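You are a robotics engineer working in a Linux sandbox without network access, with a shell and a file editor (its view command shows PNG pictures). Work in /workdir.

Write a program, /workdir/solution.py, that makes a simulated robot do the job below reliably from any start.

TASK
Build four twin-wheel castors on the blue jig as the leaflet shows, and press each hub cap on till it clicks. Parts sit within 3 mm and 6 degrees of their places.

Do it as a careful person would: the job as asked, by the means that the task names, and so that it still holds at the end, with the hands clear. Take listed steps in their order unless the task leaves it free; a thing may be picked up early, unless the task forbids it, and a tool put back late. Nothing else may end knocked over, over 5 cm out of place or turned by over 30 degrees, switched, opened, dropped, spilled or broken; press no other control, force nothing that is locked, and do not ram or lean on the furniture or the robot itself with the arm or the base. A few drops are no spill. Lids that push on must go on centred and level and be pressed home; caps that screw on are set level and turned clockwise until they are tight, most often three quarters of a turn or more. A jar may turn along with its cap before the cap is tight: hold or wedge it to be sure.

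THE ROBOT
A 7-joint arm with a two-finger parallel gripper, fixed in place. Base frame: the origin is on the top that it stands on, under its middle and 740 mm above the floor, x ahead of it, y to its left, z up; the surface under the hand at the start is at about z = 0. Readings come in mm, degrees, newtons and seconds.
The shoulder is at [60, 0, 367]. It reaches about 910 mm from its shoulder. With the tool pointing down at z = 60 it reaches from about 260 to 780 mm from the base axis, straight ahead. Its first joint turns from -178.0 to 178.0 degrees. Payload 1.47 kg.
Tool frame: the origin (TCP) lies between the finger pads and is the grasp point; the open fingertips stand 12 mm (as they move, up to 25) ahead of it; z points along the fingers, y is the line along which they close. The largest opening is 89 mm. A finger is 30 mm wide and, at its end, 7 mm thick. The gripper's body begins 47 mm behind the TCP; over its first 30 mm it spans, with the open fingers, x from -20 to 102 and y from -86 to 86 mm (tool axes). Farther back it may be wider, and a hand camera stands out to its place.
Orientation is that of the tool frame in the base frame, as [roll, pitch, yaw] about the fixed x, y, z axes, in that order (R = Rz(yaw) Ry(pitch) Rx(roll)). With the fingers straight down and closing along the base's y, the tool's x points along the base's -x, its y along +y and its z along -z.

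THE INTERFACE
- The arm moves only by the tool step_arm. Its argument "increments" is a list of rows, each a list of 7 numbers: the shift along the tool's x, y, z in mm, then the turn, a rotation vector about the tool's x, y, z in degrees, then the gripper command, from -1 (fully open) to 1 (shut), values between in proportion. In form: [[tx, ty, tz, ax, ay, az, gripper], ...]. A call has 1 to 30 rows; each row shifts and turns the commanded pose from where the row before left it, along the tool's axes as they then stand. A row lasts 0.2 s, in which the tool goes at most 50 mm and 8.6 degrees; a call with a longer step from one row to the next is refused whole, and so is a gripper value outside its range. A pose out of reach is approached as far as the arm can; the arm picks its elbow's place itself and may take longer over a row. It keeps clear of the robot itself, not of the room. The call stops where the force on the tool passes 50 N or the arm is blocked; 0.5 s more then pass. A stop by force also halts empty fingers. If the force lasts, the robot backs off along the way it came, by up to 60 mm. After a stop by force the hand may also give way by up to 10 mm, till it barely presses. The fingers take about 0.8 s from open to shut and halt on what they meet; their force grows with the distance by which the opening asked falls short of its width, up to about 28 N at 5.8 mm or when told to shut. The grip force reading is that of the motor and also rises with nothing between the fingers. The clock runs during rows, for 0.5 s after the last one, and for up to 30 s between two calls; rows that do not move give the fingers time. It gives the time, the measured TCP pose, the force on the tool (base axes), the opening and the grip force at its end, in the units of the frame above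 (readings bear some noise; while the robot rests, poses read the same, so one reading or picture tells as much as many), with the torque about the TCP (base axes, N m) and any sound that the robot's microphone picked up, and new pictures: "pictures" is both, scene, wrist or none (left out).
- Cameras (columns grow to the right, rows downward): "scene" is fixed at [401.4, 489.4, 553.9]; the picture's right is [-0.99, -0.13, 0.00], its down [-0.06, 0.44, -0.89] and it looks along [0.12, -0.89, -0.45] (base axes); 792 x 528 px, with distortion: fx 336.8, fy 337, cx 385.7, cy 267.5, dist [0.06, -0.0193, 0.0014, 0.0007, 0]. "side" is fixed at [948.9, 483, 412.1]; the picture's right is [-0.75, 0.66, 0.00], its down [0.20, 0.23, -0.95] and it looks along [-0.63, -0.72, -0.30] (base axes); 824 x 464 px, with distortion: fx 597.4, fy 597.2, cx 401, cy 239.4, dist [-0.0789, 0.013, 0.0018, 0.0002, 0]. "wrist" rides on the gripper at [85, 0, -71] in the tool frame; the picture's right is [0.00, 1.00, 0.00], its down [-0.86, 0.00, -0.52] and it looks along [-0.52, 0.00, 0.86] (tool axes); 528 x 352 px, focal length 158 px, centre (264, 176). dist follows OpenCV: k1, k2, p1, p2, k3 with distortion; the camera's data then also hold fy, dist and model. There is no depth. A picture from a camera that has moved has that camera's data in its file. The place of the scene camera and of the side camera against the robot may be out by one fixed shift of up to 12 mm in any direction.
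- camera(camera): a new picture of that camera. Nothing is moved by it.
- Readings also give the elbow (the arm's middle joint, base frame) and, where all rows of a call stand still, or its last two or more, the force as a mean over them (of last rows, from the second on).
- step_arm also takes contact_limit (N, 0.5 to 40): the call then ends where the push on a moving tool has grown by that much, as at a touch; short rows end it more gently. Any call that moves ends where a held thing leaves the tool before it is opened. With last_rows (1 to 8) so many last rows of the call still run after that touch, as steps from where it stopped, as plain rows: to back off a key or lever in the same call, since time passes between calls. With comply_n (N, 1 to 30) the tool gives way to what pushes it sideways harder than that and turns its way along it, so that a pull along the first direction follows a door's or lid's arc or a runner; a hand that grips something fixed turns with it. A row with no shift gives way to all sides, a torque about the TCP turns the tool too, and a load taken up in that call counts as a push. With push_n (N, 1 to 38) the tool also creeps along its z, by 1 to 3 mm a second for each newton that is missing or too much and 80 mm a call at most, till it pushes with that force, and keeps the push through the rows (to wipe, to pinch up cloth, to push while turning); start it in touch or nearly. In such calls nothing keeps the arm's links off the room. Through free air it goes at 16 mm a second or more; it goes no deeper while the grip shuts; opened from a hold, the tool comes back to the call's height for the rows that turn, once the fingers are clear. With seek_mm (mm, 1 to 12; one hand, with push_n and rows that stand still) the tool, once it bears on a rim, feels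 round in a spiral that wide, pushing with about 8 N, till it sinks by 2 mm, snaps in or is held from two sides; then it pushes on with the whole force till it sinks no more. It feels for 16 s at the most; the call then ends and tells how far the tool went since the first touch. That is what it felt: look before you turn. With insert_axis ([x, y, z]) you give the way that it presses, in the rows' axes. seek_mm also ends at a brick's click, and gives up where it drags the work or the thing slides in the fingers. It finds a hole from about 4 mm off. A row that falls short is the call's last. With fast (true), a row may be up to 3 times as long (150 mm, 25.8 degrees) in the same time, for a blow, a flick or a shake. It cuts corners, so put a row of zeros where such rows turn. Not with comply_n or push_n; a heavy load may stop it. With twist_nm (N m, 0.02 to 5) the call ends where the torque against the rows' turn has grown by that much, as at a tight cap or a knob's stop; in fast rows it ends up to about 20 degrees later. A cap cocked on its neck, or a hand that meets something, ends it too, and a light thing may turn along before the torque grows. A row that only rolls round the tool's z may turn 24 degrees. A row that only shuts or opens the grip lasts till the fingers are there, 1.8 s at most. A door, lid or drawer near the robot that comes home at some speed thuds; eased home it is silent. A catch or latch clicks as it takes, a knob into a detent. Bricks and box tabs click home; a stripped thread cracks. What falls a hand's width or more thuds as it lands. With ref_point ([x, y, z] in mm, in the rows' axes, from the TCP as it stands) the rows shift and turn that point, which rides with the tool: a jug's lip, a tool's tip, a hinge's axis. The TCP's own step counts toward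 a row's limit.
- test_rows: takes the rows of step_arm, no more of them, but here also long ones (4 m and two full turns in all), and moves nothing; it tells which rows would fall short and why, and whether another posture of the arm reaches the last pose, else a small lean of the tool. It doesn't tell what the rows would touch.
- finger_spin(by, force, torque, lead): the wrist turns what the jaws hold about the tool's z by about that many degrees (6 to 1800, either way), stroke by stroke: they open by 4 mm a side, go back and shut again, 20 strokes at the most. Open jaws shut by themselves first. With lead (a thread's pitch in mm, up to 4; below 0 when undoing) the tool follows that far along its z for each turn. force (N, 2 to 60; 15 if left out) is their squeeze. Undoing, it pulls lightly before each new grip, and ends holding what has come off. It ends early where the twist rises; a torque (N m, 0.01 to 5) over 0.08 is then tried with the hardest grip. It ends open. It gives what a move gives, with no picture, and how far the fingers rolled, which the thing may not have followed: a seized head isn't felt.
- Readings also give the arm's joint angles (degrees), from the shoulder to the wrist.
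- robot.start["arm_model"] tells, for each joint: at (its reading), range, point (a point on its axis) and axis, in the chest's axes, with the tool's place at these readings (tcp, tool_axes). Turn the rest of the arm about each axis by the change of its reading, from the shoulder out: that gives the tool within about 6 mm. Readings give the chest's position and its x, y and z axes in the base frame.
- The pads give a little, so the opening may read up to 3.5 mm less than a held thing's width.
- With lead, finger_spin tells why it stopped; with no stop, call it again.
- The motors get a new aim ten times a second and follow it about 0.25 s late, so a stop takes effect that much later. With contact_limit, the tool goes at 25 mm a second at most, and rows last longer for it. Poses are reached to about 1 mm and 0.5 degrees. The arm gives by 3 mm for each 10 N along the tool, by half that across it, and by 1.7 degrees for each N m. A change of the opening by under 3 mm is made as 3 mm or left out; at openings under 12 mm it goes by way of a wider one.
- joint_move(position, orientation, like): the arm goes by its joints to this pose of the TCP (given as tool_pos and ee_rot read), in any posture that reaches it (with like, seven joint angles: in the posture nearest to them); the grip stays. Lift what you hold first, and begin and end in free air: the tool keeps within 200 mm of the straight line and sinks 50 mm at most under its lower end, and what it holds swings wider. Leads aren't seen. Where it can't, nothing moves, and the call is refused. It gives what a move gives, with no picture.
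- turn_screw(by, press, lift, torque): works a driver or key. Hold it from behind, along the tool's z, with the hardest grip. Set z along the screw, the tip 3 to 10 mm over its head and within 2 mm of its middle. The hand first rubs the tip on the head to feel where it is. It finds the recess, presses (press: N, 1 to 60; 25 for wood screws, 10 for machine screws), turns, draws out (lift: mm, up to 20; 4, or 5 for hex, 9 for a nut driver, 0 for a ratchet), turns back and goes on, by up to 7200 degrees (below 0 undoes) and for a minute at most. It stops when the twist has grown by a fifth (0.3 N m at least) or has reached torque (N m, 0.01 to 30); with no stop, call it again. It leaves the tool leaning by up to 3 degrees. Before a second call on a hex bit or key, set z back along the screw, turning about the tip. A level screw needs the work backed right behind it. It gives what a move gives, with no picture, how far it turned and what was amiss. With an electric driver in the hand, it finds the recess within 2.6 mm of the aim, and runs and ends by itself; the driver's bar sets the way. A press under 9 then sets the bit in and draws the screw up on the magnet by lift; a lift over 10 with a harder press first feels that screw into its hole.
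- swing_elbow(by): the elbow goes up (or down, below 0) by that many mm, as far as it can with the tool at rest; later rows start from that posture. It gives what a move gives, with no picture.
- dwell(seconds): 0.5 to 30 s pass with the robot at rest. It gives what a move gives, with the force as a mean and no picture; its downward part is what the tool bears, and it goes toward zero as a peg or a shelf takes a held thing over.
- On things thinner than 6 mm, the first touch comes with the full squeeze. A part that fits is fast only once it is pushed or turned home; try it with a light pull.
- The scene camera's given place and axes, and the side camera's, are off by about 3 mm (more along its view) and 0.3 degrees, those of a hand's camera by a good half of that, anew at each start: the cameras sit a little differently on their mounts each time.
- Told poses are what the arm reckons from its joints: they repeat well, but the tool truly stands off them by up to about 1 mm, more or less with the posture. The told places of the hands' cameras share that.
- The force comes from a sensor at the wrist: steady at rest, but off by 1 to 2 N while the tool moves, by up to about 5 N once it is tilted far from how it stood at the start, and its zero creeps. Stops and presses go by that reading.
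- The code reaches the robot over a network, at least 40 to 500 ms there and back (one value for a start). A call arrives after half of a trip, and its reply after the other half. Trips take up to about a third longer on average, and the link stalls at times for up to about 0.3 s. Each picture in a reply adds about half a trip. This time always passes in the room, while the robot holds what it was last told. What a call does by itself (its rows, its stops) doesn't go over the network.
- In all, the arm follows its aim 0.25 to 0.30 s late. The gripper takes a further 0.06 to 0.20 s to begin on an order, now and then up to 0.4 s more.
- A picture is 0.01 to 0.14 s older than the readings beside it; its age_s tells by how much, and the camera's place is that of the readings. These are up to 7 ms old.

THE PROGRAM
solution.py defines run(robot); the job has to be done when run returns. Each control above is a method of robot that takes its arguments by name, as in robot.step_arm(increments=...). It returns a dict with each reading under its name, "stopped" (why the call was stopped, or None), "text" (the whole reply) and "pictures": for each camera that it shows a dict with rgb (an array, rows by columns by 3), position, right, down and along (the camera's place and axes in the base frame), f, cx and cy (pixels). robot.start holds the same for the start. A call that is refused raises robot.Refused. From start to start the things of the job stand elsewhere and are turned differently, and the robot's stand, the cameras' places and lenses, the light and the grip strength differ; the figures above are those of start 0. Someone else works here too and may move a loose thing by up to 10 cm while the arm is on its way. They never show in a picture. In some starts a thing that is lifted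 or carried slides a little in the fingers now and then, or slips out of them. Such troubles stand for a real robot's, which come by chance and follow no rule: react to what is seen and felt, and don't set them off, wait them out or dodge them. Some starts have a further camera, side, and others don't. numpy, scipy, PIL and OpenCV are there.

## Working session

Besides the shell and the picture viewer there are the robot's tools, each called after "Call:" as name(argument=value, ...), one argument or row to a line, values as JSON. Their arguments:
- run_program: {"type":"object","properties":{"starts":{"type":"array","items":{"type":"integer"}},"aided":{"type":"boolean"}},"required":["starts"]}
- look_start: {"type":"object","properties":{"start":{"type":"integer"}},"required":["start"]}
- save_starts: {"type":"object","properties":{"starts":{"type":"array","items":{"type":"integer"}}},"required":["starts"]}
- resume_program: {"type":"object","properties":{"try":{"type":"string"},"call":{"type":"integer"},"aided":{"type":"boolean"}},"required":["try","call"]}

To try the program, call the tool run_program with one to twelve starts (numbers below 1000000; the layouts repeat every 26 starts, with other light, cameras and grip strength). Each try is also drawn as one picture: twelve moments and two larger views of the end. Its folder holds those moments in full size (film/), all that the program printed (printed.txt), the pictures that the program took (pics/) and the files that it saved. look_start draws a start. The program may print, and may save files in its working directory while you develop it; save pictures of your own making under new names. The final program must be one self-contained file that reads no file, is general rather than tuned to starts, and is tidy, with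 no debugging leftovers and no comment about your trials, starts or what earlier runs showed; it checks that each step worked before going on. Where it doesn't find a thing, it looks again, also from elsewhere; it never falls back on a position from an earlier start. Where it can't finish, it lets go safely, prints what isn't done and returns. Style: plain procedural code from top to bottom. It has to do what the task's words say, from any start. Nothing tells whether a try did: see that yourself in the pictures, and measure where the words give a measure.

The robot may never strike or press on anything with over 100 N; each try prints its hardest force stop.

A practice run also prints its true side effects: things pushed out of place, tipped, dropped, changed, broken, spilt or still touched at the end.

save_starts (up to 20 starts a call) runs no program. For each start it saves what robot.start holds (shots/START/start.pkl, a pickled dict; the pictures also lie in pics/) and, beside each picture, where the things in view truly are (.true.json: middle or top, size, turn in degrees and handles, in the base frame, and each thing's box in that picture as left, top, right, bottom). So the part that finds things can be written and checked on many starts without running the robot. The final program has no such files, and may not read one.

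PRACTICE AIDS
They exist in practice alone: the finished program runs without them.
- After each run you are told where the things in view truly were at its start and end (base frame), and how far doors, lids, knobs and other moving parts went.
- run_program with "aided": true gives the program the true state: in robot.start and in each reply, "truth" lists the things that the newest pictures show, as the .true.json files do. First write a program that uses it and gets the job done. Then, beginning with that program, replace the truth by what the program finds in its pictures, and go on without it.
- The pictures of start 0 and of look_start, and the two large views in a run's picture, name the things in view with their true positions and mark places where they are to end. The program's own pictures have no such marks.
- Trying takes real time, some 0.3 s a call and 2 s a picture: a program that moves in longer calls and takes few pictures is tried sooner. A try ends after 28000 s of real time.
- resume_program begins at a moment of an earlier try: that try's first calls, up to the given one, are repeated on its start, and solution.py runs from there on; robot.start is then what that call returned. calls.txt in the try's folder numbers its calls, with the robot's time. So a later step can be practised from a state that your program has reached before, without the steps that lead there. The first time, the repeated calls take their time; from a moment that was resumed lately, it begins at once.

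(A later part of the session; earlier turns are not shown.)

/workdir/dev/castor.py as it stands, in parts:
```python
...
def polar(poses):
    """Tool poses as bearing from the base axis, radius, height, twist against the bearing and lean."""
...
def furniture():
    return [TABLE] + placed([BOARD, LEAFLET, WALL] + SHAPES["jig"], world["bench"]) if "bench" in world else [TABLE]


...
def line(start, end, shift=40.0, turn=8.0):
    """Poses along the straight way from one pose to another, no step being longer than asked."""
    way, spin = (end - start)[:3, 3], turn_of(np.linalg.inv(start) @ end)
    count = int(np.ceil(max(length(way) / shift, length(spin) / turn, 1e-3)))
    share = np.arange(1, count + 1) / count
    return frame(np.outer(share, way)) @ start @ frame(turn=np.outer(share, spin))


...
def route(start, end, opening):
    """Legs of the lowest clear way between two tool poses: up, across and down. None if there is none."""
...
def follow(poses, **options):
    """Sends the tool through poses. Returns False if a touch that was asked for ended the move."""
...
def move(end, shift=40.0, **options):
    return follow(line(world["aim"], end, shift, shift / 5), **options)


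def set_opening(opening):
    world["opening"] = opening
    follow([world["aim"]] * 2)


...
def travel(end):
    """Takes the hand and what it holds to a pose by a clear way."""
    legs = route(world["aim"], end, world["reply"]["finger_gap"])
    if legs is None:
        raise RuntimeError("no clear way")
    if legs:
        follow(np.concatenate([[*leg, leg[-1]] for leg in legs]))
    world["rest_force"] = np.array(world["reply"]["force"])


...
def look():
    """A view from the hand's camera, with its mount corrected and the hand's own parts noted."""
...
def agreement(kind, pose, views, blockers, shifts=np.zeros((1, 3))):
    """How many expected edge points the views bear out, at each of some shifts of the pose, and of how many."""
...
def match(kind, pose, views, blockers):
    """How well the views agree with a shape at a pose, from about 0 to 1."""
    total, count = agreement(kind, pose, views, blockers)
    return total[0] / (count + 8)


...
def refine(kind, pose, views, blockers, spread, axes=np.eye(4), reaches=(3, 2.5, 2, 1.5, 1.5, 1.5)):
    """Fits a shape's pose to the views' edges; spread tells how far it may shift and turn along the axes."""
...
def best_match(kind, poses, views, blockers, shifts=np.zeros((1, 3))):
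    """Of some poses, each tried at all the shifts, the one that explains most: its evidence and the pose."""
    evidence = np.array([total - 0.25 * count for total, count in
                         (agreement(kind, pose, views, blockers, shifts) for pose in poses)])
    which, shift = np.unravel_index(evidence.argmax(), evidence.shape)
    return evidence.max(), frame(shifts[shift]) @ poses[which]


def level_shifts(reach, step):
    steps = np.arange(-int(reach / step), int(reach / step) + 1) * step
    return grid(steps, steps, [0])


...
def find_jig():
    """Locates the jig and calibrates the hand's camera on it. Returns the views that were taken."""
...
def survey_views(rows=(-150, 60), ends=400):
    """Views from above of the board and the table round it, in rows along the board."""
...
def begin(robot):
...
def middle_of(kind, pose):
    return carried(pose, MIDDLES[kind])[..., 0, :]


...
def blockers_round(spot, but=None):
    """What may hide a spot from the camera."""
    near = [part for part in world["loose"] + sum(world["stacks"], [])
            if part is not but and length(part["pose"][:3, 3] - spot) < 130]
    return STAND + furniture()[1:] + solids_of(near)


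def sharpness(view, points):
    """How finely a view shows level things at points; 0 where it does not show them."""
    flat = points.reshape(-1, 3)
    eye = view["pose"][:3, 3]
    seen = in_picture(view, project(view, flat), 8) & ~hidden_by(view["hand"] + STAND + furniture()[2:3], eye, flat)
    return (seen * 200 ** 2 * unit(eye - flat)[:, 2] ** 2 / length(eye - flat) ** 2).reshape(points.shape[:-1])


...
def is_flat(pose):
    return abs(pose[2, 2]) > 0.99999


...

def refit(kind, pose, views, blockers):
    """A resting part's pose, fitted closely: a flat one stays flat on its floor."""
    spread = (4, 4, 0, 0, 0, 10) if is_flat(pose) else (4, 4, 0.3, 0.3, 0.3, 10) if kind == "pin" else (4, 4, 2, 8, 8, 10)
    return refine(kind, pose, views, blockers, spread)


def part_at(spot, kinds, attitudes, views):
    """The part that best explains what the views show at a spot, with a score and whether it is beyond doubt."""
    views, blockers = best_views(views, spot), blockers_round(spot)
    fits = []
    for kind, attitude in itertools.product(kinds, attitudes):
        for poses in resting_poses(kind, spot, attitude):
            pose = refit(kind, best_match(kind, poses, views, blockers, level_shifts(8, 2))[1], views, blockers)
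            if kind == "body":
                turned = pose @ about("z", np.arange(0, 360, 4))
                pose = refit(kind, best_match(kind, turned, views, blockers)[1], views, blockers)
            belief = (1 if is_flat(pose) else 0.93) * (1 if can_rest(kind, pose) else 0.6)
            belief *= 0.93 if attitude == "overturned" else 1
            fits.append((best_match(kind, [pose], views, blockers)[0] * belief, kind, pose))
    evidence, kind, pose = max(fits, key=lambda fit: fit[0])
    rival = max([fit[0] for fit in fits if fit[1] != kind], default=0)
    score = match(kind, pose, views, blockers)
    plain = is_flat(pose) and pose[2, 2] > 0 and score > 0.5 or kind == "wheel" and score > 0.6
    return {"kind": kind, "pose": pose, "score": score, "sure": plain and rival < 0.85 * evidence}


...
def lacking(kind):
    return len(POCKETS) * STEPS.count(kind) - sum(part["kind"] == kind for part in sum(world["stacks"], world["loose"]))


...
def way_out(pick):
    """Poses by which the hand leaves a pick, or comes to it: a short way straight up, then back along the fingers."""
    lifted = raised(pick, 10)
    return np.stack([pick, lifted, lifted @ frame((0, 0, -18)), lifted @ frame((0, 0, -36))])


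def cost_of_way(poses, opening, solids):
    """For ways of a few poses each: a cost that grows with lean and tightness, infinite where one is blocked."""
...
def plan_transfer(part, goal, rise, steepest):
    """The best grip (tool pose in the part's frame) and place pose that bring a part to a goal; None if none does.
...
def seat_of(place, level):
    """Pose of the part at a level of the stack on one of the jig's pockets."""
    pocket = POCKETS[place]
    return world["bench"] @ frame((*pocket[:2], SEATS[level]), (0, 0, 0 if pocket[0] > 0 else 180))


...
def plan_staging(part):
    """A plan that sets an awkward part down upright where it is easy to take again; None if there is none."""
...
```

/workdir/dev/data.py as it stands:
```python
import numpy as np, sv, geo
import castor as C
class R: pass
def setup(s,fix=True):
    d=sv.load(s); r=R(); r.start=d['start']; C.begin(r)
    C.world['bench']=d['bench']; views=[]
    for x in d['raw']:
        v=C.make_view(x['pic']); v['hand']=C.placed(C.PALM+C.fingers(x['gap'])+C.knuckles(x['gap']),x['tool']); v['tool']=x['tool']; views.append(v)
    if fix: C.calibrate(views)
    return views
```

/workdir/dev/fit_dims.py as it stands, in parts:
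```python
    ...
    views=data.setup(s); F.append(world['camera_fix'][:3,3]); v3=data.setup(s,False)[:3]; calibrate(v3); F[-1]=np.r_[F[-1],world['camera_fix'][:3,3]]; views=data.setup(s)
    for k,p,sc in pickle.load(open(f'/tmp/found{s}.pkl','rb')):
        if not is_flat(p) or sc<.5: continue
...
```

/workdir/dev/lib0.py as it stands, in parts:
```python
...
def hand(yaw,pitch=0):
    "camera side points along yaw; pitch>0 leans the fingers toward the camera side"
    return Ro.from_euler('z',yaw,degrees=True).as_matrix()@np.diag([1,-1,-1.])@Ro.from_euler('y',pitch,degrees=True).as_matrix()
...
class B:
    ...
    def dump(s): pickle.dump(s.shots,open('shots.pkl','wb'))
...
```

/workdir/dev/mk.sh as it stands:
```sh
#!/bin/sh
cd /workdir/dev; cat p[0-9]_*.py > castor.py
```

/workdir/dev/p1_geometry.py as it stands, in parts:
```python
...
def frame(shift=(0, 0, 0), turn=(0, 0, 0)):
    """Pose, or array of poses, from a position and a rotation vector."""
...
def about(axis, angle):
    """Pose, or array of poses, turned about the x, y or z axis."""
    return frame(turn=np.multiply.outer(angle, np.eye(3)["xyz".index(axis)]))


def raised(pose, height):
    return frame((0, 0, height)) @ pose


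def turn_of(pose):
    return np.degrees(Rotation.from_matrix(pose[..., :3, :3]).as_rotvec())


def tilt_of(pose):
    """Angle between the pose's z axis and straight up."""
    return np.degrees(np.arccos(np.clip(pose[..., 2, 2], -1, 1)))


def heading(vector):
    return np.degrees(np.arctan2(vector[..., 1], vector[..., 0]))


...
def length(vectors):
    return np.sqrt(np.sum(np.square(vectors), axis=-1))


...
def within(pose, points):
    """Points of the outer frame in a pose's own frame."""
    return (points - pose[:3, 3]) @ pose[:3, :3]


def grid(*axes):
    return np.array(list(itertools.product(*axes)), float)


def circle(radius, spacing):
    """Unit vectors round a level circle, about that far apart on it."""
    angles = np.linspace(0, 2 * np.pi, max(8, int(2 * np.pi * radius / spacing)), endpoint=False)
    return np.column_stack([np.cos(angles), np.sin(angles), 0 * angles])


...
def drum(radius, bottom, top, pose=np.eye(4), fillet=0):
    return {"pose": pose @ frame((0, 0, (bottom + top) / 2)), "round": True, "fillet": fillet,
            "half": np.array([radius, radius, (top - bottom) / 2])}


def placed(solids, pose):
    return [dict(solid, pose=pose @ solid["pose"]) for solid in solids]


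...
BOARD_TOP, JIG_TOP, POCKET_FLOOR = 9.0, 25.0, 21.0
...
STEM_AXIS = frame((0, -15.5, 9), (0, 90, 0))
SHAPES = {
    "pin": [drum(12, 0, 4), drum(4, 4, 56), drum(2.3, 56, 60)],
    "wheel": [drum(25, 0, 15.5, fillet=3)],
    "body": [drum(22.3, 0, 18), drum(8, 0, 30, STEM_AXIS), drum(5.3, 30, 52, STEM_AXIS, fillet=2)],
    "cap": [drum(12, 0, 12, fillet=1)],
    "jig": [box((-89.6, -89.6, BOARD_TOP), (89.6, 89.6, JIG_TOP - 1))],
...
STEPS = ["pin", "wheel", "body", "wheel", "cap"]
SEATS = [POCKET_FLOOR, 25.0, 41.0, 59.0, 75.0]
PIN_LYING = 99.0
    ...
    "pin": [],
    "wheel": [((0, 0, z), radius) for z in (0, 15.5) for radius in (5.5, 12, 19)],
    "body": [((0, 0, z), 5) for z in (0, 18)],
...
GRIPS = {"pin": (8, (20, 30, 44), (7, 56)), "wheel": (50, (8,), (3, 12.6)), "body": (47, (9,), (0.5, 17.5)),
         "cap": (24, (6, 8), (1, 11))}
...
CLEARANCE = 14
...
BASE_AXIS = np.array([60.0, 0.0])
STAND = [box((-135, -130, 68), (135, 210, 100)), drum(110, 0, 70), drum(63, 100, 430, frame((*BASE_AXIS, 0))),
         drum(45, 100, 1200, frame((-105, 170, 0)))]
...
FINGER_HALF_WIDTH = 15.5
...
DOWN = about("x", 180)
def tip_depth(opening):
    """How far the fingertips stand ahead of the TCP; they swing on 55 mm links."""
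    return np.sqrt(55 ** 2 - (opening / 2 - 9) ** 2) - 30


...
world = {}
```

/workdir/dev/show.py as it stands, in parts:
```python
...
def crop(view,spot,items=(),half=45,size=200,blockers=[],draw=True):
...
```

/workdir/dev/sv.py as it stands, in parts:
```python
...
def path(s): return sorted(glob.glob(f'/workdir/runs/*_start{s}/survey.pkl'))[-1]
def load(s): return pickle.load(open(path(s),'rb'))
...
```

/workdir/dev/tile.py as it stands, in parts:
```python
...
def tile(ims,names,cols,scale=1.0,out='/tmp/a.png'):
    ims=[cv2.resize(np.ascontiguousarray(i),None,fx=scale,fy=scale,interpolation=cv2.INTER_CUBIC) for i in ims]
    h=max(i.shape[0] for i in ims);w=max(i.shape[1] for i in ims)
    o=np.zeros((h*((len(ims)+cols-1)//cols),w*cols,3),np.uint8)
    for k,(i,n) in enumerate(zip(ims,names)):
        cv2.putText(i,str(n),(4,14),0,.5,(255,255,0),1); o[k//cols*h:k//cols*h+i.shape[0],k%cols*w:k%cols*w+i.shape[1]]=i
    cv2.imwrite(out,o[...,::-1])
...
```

```bash
cd /workdir/dev; python - <<'EOF'
s=open('p1_geometry.py').read()
s=s.replace('drum(22.3, 0, 18), drum(8, 0, 30, STEM_AXIS), drum(5.3, 30, 52, STEM_AXIS, fillet=2)','drum(22.5, 0, 18), drum(8.4, 0, 30.4, STEM_AXIS), drum(5.3, 30.4, 52.3, STEM_AXIS, fillet=2)')
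s=s.replace('for z in (0, 15.5) for radius in (5.5, 12, 19)','for z in (0.4, 15.1) for radius in (5.1, 11.8, 19.3)')
s=s.replace('drum(12, 0, 12, fillet=1)','drum(12, 0, 11.7, fillet=1)')
s=s.replace('SEATS = [POCKET_FLOOR, 25.0, 41.0, 59.0, 75.0]','SEATS = [POCKET_FLOOR, 25.0, 40.6, 58.5, 74.5]\nPIN_TOP = 81.0')
open('p1_geometry.py','w').write(s)
s=open('p4_parts.py').read()
old=s[s.index('def refit('):s.index('def part_at(')]
new='''def refit(kind, pose, views, blockers):
    """A resting part's pose, fitted closely: a flat one stays flat on its floor."""
    if is_flat(pose):
        return refine(kind, pose, views, blockers, (4, 4, 0, 0, 0, 10 * (kind == "body")))
    return refine(kind, pose, views, blockers, (4, 4, 0.3, 0.3, 0.3, 10) if kind == "pin" else (4, 4, 2, 8, 8, 10))


'''
s=s.replace(old,new)
open('p4_parts.py','w').write(s)
s=open('p2_motion.py').read()
s=s.replace('legs = route(world["aim"], end, world["reply"]["finger_gap"])','legs = route(world["aim"], end, world["reply"]["finger_gap"])')
open('p2_motion.py','w').write(s)
EOF
cat > p6_work.py <<'EOF'


# ---------------------------------------------------------------- handling one part

def push():
    """The force on the tool beyond what it read in free air."""
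    return np.array(world["reply"]["force"]) - world["rest_force"]


def check_neighbours(view, but):
    """Makes sure that the known parts which a view shows well are still in their places."""
    for part in sum(world["stacks"], world["loose"]):
        kind, pose = part["kind"], part["pose"]
        spot = middle_of(kind, pose)
        if part is but or part.get("covered") or sharpness(view, spot + 25 * circle(1, 1)).min() < 0.7:
            continue
        total, count = agreement(kind, pose, [view], blockers_round(spot, part), level_shifts(2, 1))
        note('neighbour', kind, count, round(total.max() / max(count, 1), 2)) if total.max() < 0.3 * count else 0  #D
        if count > 30 and total.max() < 0.13 * count:
            raise RuntimeError(f"a {kind} is no longer where it was")


def track(part, view):
    """Brings a loose part's pose up to date from a close view. Tells whether the part is as it was."""
    kind, old = part["kind"], part["pose"]
    blockers = blockers_round(old[:3, 3], part)
    if is_flat(old):
        turns = old @ about("z", np.arange(-24, 25, 4) if kind == "body" else [0])
        pose = refit(kind, best_match(kind, turns, [view], blockers, level_shifts(6, 1.5))[1], [view], blockers)
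    else:
        pose = refine(kind, old, [view], blockers, (1, 1, 0.2, 1, 1, 1.5))
    score, change = match(kind, pose, [view], blockers), np.linalg.inv(old) @ pose
    note('track', kind, round(score, 2), (pose - old)[:3, 3].round(1), turn_of(change).round(1), view=view, fit=(kind, pose))  #D
    if score < (0.5 if kind in ("wheel", "body") else 0.25 if is_flat(old) else 0.15):
        raise RuntimeError(f"the {kind} is no longer where it was")
    part["pose"] = pose
    return length(change[:3, 3]) < 3 and length(turn_of(change)) < 6


def pick(plan):
    """Takes the plan's part after a fresh look at it. Returns False, with the hand empty, if the plan is outdated."""
    part, grip = plan["part"], plan["grip"]
    width = GRIPS[part["kind"]][0]
    set_opening(width + CLEARANCE)
    travel(way_out(part["pose"] @ grip)[-1])
    view = look()
    check_neighbours(view, part)
    if not track(part, view):
        return False
    way = way_out(part["pose"] @ grip)
    move(way[-1])
    if not (move(way[1], 10, contact_limit=8) and move(way[0], 3, contact_limit=5)):
        move(raised(world["aim"], 10))
        raise RuntimeError(f"the fingers met something on the way to the {part['kind']}")
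    pose = np.linalg.inv(world["tool"]) @ part["pose"]
    pose[1, 3] -= middle_of(part["kind"], pose)[1]
    set_opening(0)
    note('grip', part['kind'], world['reply']['finger_gap'], world['reply']['finger_force'], push().round(1), (world['tool'] - way[0])[:3, 3].round(1))  #D
    if abs(world["reply"]["finger_gap"] - width) > 4:
        raise RuntimeError(f"the fingers did not close on the {part['kind']}")
    world["loose"] = [other for other in world["loose"] if other is not part]
    world["held"] = {"kind": part["kind"], "pose": pose}
    follow(np.concatenate([line(way[0], way[1], 5), line(way[1], way[-1], 12)]))
    return True


def measure_held(view):
    """Brings the held part's pose in the hand up to date, in case it has slid or turned between the pads."""
    kind, tool = world["held"]["kind"], world["tool"]
    old = tool @ world["held"]["pose"]
    turns = 3 * (kind == "body")
    steady = refine(kind, old, [view], [], (0.7, 0.4, 0.2, 0.3, 1, turns), tool)
    pivot = tool @ frame((0, 0, tip_depth(world["reply"]["finger_gap"]) - 5))
    swung = pivot @ about("y", np.arange(-30, 31, 5)) @ np.linalg.inv(pivot) @ old
    shifts = grid(np.arange(-8, 8.1, 1), [0], np.arange(-4, 14.1, 1)) @ tool[:3, :3].T
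    slid = best_match(kind, swung, [view], [], shifts)[1]
    slid = refine(kind, slid, [view], [], (2, 0.4, 2, 0.3, 5, turns), tool)
    scores = [match(kind, pose, [view], []) for pose in (steady, slid)]
    pose = slid if scores[1] > scores[0] + 0.08 else steady
    note('held', kind, np.round(scores, 2), *[((p - old)[:3, 3] @ tool[:3, :3]).round(1) for p in (steady, slid)], *[(turn_of(p @ np.linalg.inv(old)) @ tool[:3, :3]).round(1) for p in (steady, slid)], view=view, fit=(kind, pose))  #D
    if max(scores) < 0.2:
        raise RuntimeError(f"the {kind} is not seen in the hand")
    world["held"]["pose"] = np.linalg.inv(tool) @ pose


def tool_for(goal):
    """The tool pose at which the held part is at a goal."""
    return goal @ np.linalg.inv(world["held"]["pose"])


def held_pose():
    return world["tool"] @ world["held"]["pose"]


def hover(goal, height):
    """Brings the held part to a height over its goal and looks how it sits in the hand. Returns the view."""
    travel(raised(tool_for(goal), height))
    view = look()
    measure_held(view)
    move(raised(tool_for(goal), height))
    world["rest_force"] = np.array(world["reply"]["force"])
    return view


def let_go(rise):
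    """Opens the fingers and draws them up and away."""
    width = GRIPS[world["held"]["kind"]][0]
    world["held"] = None
    set_opening(width + CLEARANCE)
    follow(np.concatenate([line(world["aim"], raised(world["aim"], 12), 6),
                           line(raised(world["aim"], 12), raised(world["aim"], rise), 15)]))


def set_down(plan):
    """Stands the held part on the free place of a plan, and finds it there again."""
    kind, goal = world["held"]["kind"], plan["goal"]
    hover(goal, 40)
    move(raised(tool_for(goal), 5), 12)
    move(raised(tool_for(goal), -1), 1.5, contact_limit=3)
    let_go(45)
    part = {"kind": kind, "pose": goal}
    world["loose"].append(part)
    part.update(inspected(part))
    if part["kind"] != kind or part["score"] < 0.3:
        raise RuntimeError(f"the {kind} did not stay where it was set down")


def seat_pin(goal):
    """Lowers the held pin's head into a pocket. The fit is close, so it feels for it with light taps."""
    view = hover(goal, 40)
    pocket = refine("pocket", goal, [view], placed(SHAPES["pin"], held_pose()), (1, 1, 0, 0, 0, 0))
    note('pocket', (pocket - goal)[:2, 3].round(2), round(match('pocket', pocket, [view], []), 2), view=view, fit=('pocket', pocket))  #D
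    offsets = level_shifts(4, 0.1)
    chances = np.exp(-0.5 * (length(offsets) / 0.6) ** 2) + 0.03 * np.exp(-0.5 * (length(offsets) / 1.8) ** 2)
    for _ in range(16):
        gains = cv2.GaussianBlur(chances.reshape(2 * (int(np.sqrt(len(chances))),)), (0, 0), 4.5)
        aim = frame(offsets[gains.argmax()]) @ tool_for(pocket)
        move(raised(aim, 7), 12)
        world["rest_force"] = np.array(world["reply"]["force"]); rest_torque = np.array(world['reply']['wrist_torque'])
        e7 = (world['tool'] - raised(aim, 7))[:3, 3]  #D
        follow([*line(world["aim"], raised(aim, 2), 2.5), raised(aim, 2), raised(aim, 2)])
        miss = (held_pose() - pocket)[:3, 3]
        note('tap', offsets[gains.argmax()].round(1), 'e7', e7.round(2), 'at', miss.round(2), 'F', push().round(1), 'T', (np.array(world['reply']['wrist_torque']) - rest_torque).round(3), 'r', (held_pose() - world['tool'])[:3, 3].round(1))  #D
        if push()[2] < 2:
            move(frame(miss * (1, 1, 0)) @ raised(tool_for(pocket), -0.5), 1.5, contact_limit=3)
            note('seated', (held_pose() - pocket)[:3, 3].round(2), push().round(1))  #D
            if (held_pose() - pocket)[2, 3] < 1.5:
                return pocket
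        chances *= 0.03 + 1 / (1 + np.exp((0.62 - length(offsets - miss * (1, 1, 0))) / 0.08))
        move(raised(world["aim"], 5))
    raise RuntimeError("the pin did not go into its pocket")


def thread(goal):
    """Lowers the held wheel, body or cap over the pin until it rests at its goal, or for a cap, on the pin's tip."""
    kind, above = world["held"]["kind"], PIN_TOP + 8 - goal[2, 3]
    for offset in [(0, 0, 0), (0, 0, 0), *(2 * circle(1, 1)[::2])]:
        hover(frame(offset) @ goal, above)
        aim = frame(offset) @ tool_for(goal)
        move(raised(aim, max(above - 24, 0)), 1.5, contact_limit=6) and move(raised(aim, -0.5), 4, contact_limit=6)
        note('thread', kind, (held_pose() - goal)[:3, 3].round(1), push().round(1), world['reply']['stopped'] is not None, world['heard'])  #D
        if (held_pose() - goal)[2, 3] < (4 if kind == "cap" else 2):
            return goal
        move(raised(aim, above), 5)
    raise RuntimeError(f"the {kind} did not go onto the pin")


def press(cap):
    """Presses a cap home with the shut fingertips, harder step by step, until it clicks."""
    top = cap["pose"][:3, 3] + (0, 0, 12)
    twist, pitch = grid(range(-150, 151, 30), (0, -10, 10, -20, 20)).T
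    poses = frame(top) @ about("z", heading(top[:2] - BASE_AXIS) + twist) @ DOWN @ about("y", pitch)
    poses = poses @ frame(np.column_stack([np.sign(pitch) * (FINGER_HALF_WIDTH - 1.5), 0 * pitch, 0 * pitch - tip_depth(0)]))
    costs = cost_of_way(np.stack([raised(poses, 8), raised(poses, 25)]), 0, STAND + furniture()[2:4])
    pose = poses[np.argmin(costs + 3 * (pitch != 0) + 0.02 * np.abs(twist - polar(world["aim"])[3]))]
    set_opening(0)
    travel(raised(pose, 20))
    move(raised(pose, -6), 1.5, contact_limit=4)
    note('touch', (world['tool'] - pose)[:3, 3].round(1), push().round(1), 'lean', round(180 - tilt_of(pose)))  #D
    while "snap" not in world["heard"] and push()[2] < 42 and world["aim"][2, 3] > pose[2, 3] - 25:
        drift = (pose - world["tool"])[:3, 3] * (0.5, 0.5, 0)
        follow([frame(drift + (0, 0, -1.5)) @ world["aim"]])
        note('press', (world['tool'] - pose)[:3, 3].round(1), (world['aim'] - pose)[:3, 3].round(1), push().round(1), world['heard'])  #D
    move(raised(pose, 45), 8)
    return "snap" in world["heard"]


# ---------------------------------------------------------------- the job

def check_on_stack(part, view):
    """Whether a view shows a part sitting properly at its place on the jig; notes the pose that it has."""
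    kind, seat = part["kind"], part["pose"]
    blockers = blockers_round(seat[:3, 3], part)
    turns = seat @ about("z", np.arange(-20, 21, 4) if kind == "body" else [0])
    pose = best_match(kind, turns, [view], blockers)[1]
    pose = refine(kind, pose, [view], blockers, (1, 1, 0.5, 1.5, 1.5, 10 * (kind == "body")))
    score = match(kind, pose, [view], blockers)
    note('check', kind, round(score, 2), (pose - seat)[:3, 3].round(1), turn_of(np.linalg.inv(seat) @ pose).round(1), view=view, fit=(kind, pose))  #D
    return score > 0.25


def add_part(place):
    """Brings the next part of the leaflet onto one stack, or sets an awkward one down where it is easier to take."""
    stack = world["stacks"][place]
    kind, seat = STEPS[len(stack)], seat_of(place, len(stack))
    if stack:
        seat[:2, 3] = stack[0]["pose"][:2, 3]
    rise = 40 if kind == "pin" else PIN_TOP + 8 - seat[2, 3]
    parts = sorted((part for part in world["loose"] if part["kind"] == kind), key=lambda part: length((part["pose"] - seat)[:3, 3]))
    if not parts:
        raise RuntimeError(f"no {kind} was found")
    for part in parts:
        plan = plan_transfer(part, seat, rise, 30) if tilt_of(part["pose"]) < 25 else None
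        if plan is not None:
            note('PLAN', place, kind, part['pose'][:3, 3].round(), 'cost', round(plan['cost'], 1), polar(part['pose'] @ plan['grip'])[3:].round(), polar(plan['place'])[3:].round())  #D
            if pick(plan):
                world["heard"] = ""
                pose = seat_pin(plan["goal"]) if kind == "pin" else thread(plan["goal"])
                let_go(max(rise, 45))
                if stack:
                    stack[-1]["covered"] = True
                stack.append({"kind": kind, "pose": pose})
                if not check_on_stack(stack[-1], look()):
                    stack.pop()
                    raise RuntimeError(f"the {kind} is not on its place")
                if kind == "cap" and not press(stack[-1]):
                    raise RuntimeError("the cap did not click")
            return
    for part in parts:
        plan = plan_staging(part)
        if plan is not None:
            note('STAGE', kind, part['pose'][:3, 3].round(), 'cost', round(plan['cost'], 1), polar(part['pose'] @ plan['grip'])[3:].round(), plan['goal'][:3, 3].round(), polar(plan['place'])[3:].round())  #D
            if pick(plan):
                set_down(plan)
            return
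    raise RuntimeError(f"no {kind} can be reached")


def run(robot):
    begin(robot)
    take_stock(find_jig() + survey_views())
    while min(map(len, world["stacks"])) < len(STEPS):
        add_part(int(np.argmin([len(stack) for stack in world["stacks"]])))
    move(raised(world["aim"], 60))


def note(*words, **extra): print(*words)  #D
EOF
./mk.sh; cat > devrun.py <<'EOF'
import pickle, time, traceback, numpy as np, cv2
import castor as C, show, tile
np.set_printoptions(suppress=True, linewidth=200)
def go(robot, main=None):
    raw=[]; log=[]; crops=[]; names=[]; out=open('log.txt','w')
    class W:
        start=robot.start; Refused=robot.Refused
        def __getattr__(s,n): return getattr(robot,n)
        def camera(s,**k):
            r=robot.camera(**k); raw.append(dict(pic=r['pictures']['wrist'],tool=C.world['tool'].copy(),gap=C.world['reply']['finger_gap'],truth=r.get('truth'),held=None if C.world['held'] is None else dict(C.world['held']))); return r
    def note(*w,view=None,fit=None):
        t=C.world['reply']['time']
        print(f'{t:6.1f} v{len(raw)-1}',*w,file=out,flush=True)
        if view is not None:
            log.append((len(raw)-1,w[0],fit,[dict(p) for p in sum(C.world['stacks'],C.world['loose'])]))
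            crops.append(show.crop(view,C.middle_of(*fit),[fit],half=45,size=200)); names.append(f'v{len(raw)-1} {w[0]}')
    C.note=note
    insp=C.inspected
    def inspected(d):
        n=len(raw); p=insp(d); log.append(((n,len(raw)),'insp',dict(d),dict(p)))
        note('insp',d['kind'],round(d.get('score',0),2),'->',p['kind'],round(p['score'],2),'tilt',C.tilt_of(p['pose']).round(),C.within(C.world['bench'],C.middle_of(p['kind'],p['pose'])).round()); return p
    C.inspected=inspected
    ts=C.take_stock; stocks=[]
    def take_stock(*a):
        r=ts(*a); stocks.append((len(raw),[dict(p) for p in C.world['loose']])); note('STOCK lacking',[C.lacking(k) for k in C.GRIPS],'fix',C.world['camera_fix'][:3,3].round(1)); return r
    C.take_stock=take_stock
    t=time.process_time()
    try: (main or C.run)(W())
    except Exception:
        print(traceback.format_exc(),file=out); print(traceback.format_exc()[-500:])
    finally:
        print('stacks',[len(s) for s in C.world['stacks']],'cpu',round(time.process_time()-t),'views',len(raw))
        pickle.dump(dict(raw=raw,bench=C.world.get('bench'),fix=C.world['camera_fix'],start=dict(robot.start),stocks=stocks,log=log,stacks=C.world['stacks']),open('dev.pkl','wb'))
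        if crops: tile.tile(crops,names,8,out='crops.png')
EOF
cat > ../solution.py <<'EOF'
import sys
sys.path.insert(0,'/workdir/dev')
import devrun
def run(robot): devrun.go(robot)
EOF
cat > t_plan.py <<'EOF'
from castor import *
import data,pickle,sys,time
s=int(sys.argv[1]); views=data.setup(s); world['loose']=[dict(kind=k,pose=p) for k,p,sc in pickle.load(open(f'/tmp/found{s}.pkl','rb'))]
for part in world['loose']:
    t=time.time(); l=STEPS.index(part['kind']); o=[]
    for place in (0,3):
        p=plan_transfer(part,seat_of(place,l),40 if l==0 else 89-SEATS[l],30)
        o.append(None if p is None else (round(float(p['cost']),1),polar(part['pose']@p['grip'])[3:].round().tolist(),polar(p['place'])[3:].round().tolist(),np.linalg.inv(p['grip'])[:3,3].round().tolist()))
    print(part['kind'],part['pose'][:3,3].round(),round(time.time()-t,1),o)
EOF
OMP_NUM_THREADS=1 python t_plan.py 22
```

```text
wheel [264. 324.   9.] 0.4 [(24.3, [-13.0, 2.0, 10.0], [-6.0, 1.0, 10.0], [9.0, -0.0, 26.0]), (16.2, [-13.0, 0.0, -0.0], [6.0, -0.0, 0.0], [-0.0, -0.0, 26.0])]
wheel [184.  13.   9.] 0.2 [(45.6, [-6.0, 3.0, 30.0], [-5.0, 3.0, 30.0], [15.0, -0.0, 27.0]), (45.7, [-6.0, 3.0, 30.0], [6.0, -3.0, 30.0], [15.0, -0.0, 27.0])]
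wheel [265. 406.   9.] 0.5 [(24.3, [-3.0, 1.0, 10.0], [-6.0, 1.0, 10.0], [9.0, -0.0, 26.0]), (16.2, [-3.0, 0.0, 0.0], [6.0, -0.0, 0.0], [0.0, -0.0, 26.0])]
wheel [264.  13.   9.] 0.3 [(24.3, [-4.0, 1.0, 10.0], [-6.0, 1.0, 10.0], [9.0, -0.0, 26.0]), (24.3, [-4.0, 1.0, 10.0], [6.0, -1.0, 10.0], [9.0, -0.0, 26.0])]
wheel [133. 363.   8.] 0.6 [(24.6, [-83.0, -7.0, -1.0], [7.0, -1.0, 10.0], [9.0, -0.0, 26.0]), (24.2, [-82.0, -17.0, -2.0], [3.0, -0.0, 0.0], [-0.0, -0.0, 26.0])]
wheel [264. -69.   9.] 0.4 [(24.3, [-12.0, 2.0, 10.0], [-6.0, 1.0, 10.0], [9.0, -0.0, 26.0]), (24.3, [-12.0, 2.0, 10.0], [6.0, -1.0, 10.0], [9.0, -0.0, 26.0])]
wheel [184. -68.   9.] 0.2 [(46.0, [44.0, -21.0, 22.0], [-5.0, 3.0, 30.0], [15.0, -0.0, 27.0]), (46.0, [44.0, -21.0, 22.0], [6.0, -3.0, 30.0], [15.0, -0.0, 27.0])]
body [346.  13.   9.] 0.2 [(23.6, [-20.0, -3.0, -9.0], [124.0, 8.0, 6.0], [-10.0, -0.0, 27.0]), (13.8, [-20.0, -0.0, -0.0], [-59.0, -0.0, 0.0], [-0.0, -0.0, 26.0])]
wheel [168. 449.   9.] 0.4 [(24.3, [-2.0, 0.0, 10.0], [-6.0, 1.0, 10.0], [9.0, -0.0, 26.0]), (16.2, [-2.0, -0.0, -0.0], [6.0, -0.0, 0.0], [-0.0, -0.0, 26.0])]
body [361. 302.   9.] 0.3 [(32.1, [74.0, -19.0, 5.0], [86.0, -20.0, 1.0], [14.0, -0.0, 27.0]), (16.1, [94.0, 0.0, -0.0], [-79.0, -0.0, 0.0], [0.0, -0.0, 26.0])]
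body [337. 444.   9.] 0.2 [(23.2, [101.0, -10.0, -2.0], [-56.0, 8.0, 6.0], [10.0, -0.0, 27.0]), (15.0, [-79.0, 0.0, -0.0], [-59.0, -0.0, 0.0], [-0.0, -0.0, 26.0])]
body [346. -74.   9.] 0.2 [(23.5, [-3.0, -0.0, -10.0], [124.0, 8.0, 6.0], [-10.0, -0.0, 27.0]), (13.7, [-3.0, -0.0, -0.0], [-59.0, -0.0, 0.0], [-0.0, -0.0, 26.0])]
pin [149. 520.   9.] 0.5 [(20.6, [-5.0, 1.0, 10.0], [-5.0, 1.0, 10.0], [8.0, -0.0, 62.0]), (13.6, [-5.0, -0.0, 0.0], [6.0, -0.0, 0.0], [-0.0, -0.0, 63.0])]
cap [362. 516.   9.] 0.4 [(26.3, [0.0, -0.0, 10.0], [-6.0, 1.0, 10.0], [9.0, -0.0, 29.0]), (17.5, [0.0, -0.0, -0.0], [6.0, -0.0, 0.0], [-0.0, -0.0, 28.0])]
pin [265. 467.   9.] 0.5 [(20.6, [-6.0, 1.0, 10.0], [-5.0, 1.0, 10.0], [8.0, -0.0, 62.0]), (13.6, [-6.0, -0.0, 0.0], [6.0, -0.0, 0.0], [-0.0, -0.0, 63.0])]
cap [ 296. -167.    9.] 0.4 [(26.3, [-10.0, 2.0, 10.0], [-6.0, 1.0, 10.0], [9.0, -0.0, 29.0]), (17.5, [5.0, -0.0, 0.0], [6.0, -0.0, 0.0], [-0.0, -0.0, 28.0])]
pin [ 285. -120.    9.] 0.5 [(20.6, [-2.0, 0.0, 10.0], [-5.0, 1.0, 10.0], [8.0, -0.0, 62.0]), (13.6, [-2.0, 0.0, 0.0], [6.0, -0.0, 0.0], [-0.0, -0.0, 63.0])]
cap [ 341. -194.    9.] 0.4 [(24.2, [-55.0, 8.0, 6.0], [-5.0, 1.0, 10.0], [5.0, -0.0, 27.0]), (17.5, [5.0, 0.0, -0.0], [6.0, -0.0, 0.0], [-0.0, -0.0, 28.0])]
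pin [ 185. -155.    9.] 0.5 [(20.6, [6.0, -1.0, 10.0], [-5.0, 1.0, 10.0], [8.0, -0.0, 62.0]), (20.6, [6.0, -1.0, 10.0], [6.0, -1.0, 10.0], [8.0, -0.0, 62.0])]
cap [298. 546.   6.] 0.4 [(31.4, [16.0, -6.0, 21.0], [-104.0, -10.0, 2.0], [3.0, -0.0, 27.0]), (29.2, [16.0, -6.0, 21.0], [-1.0, -0.0, -10.0], [3.0, -0.0, 27.0])]
```

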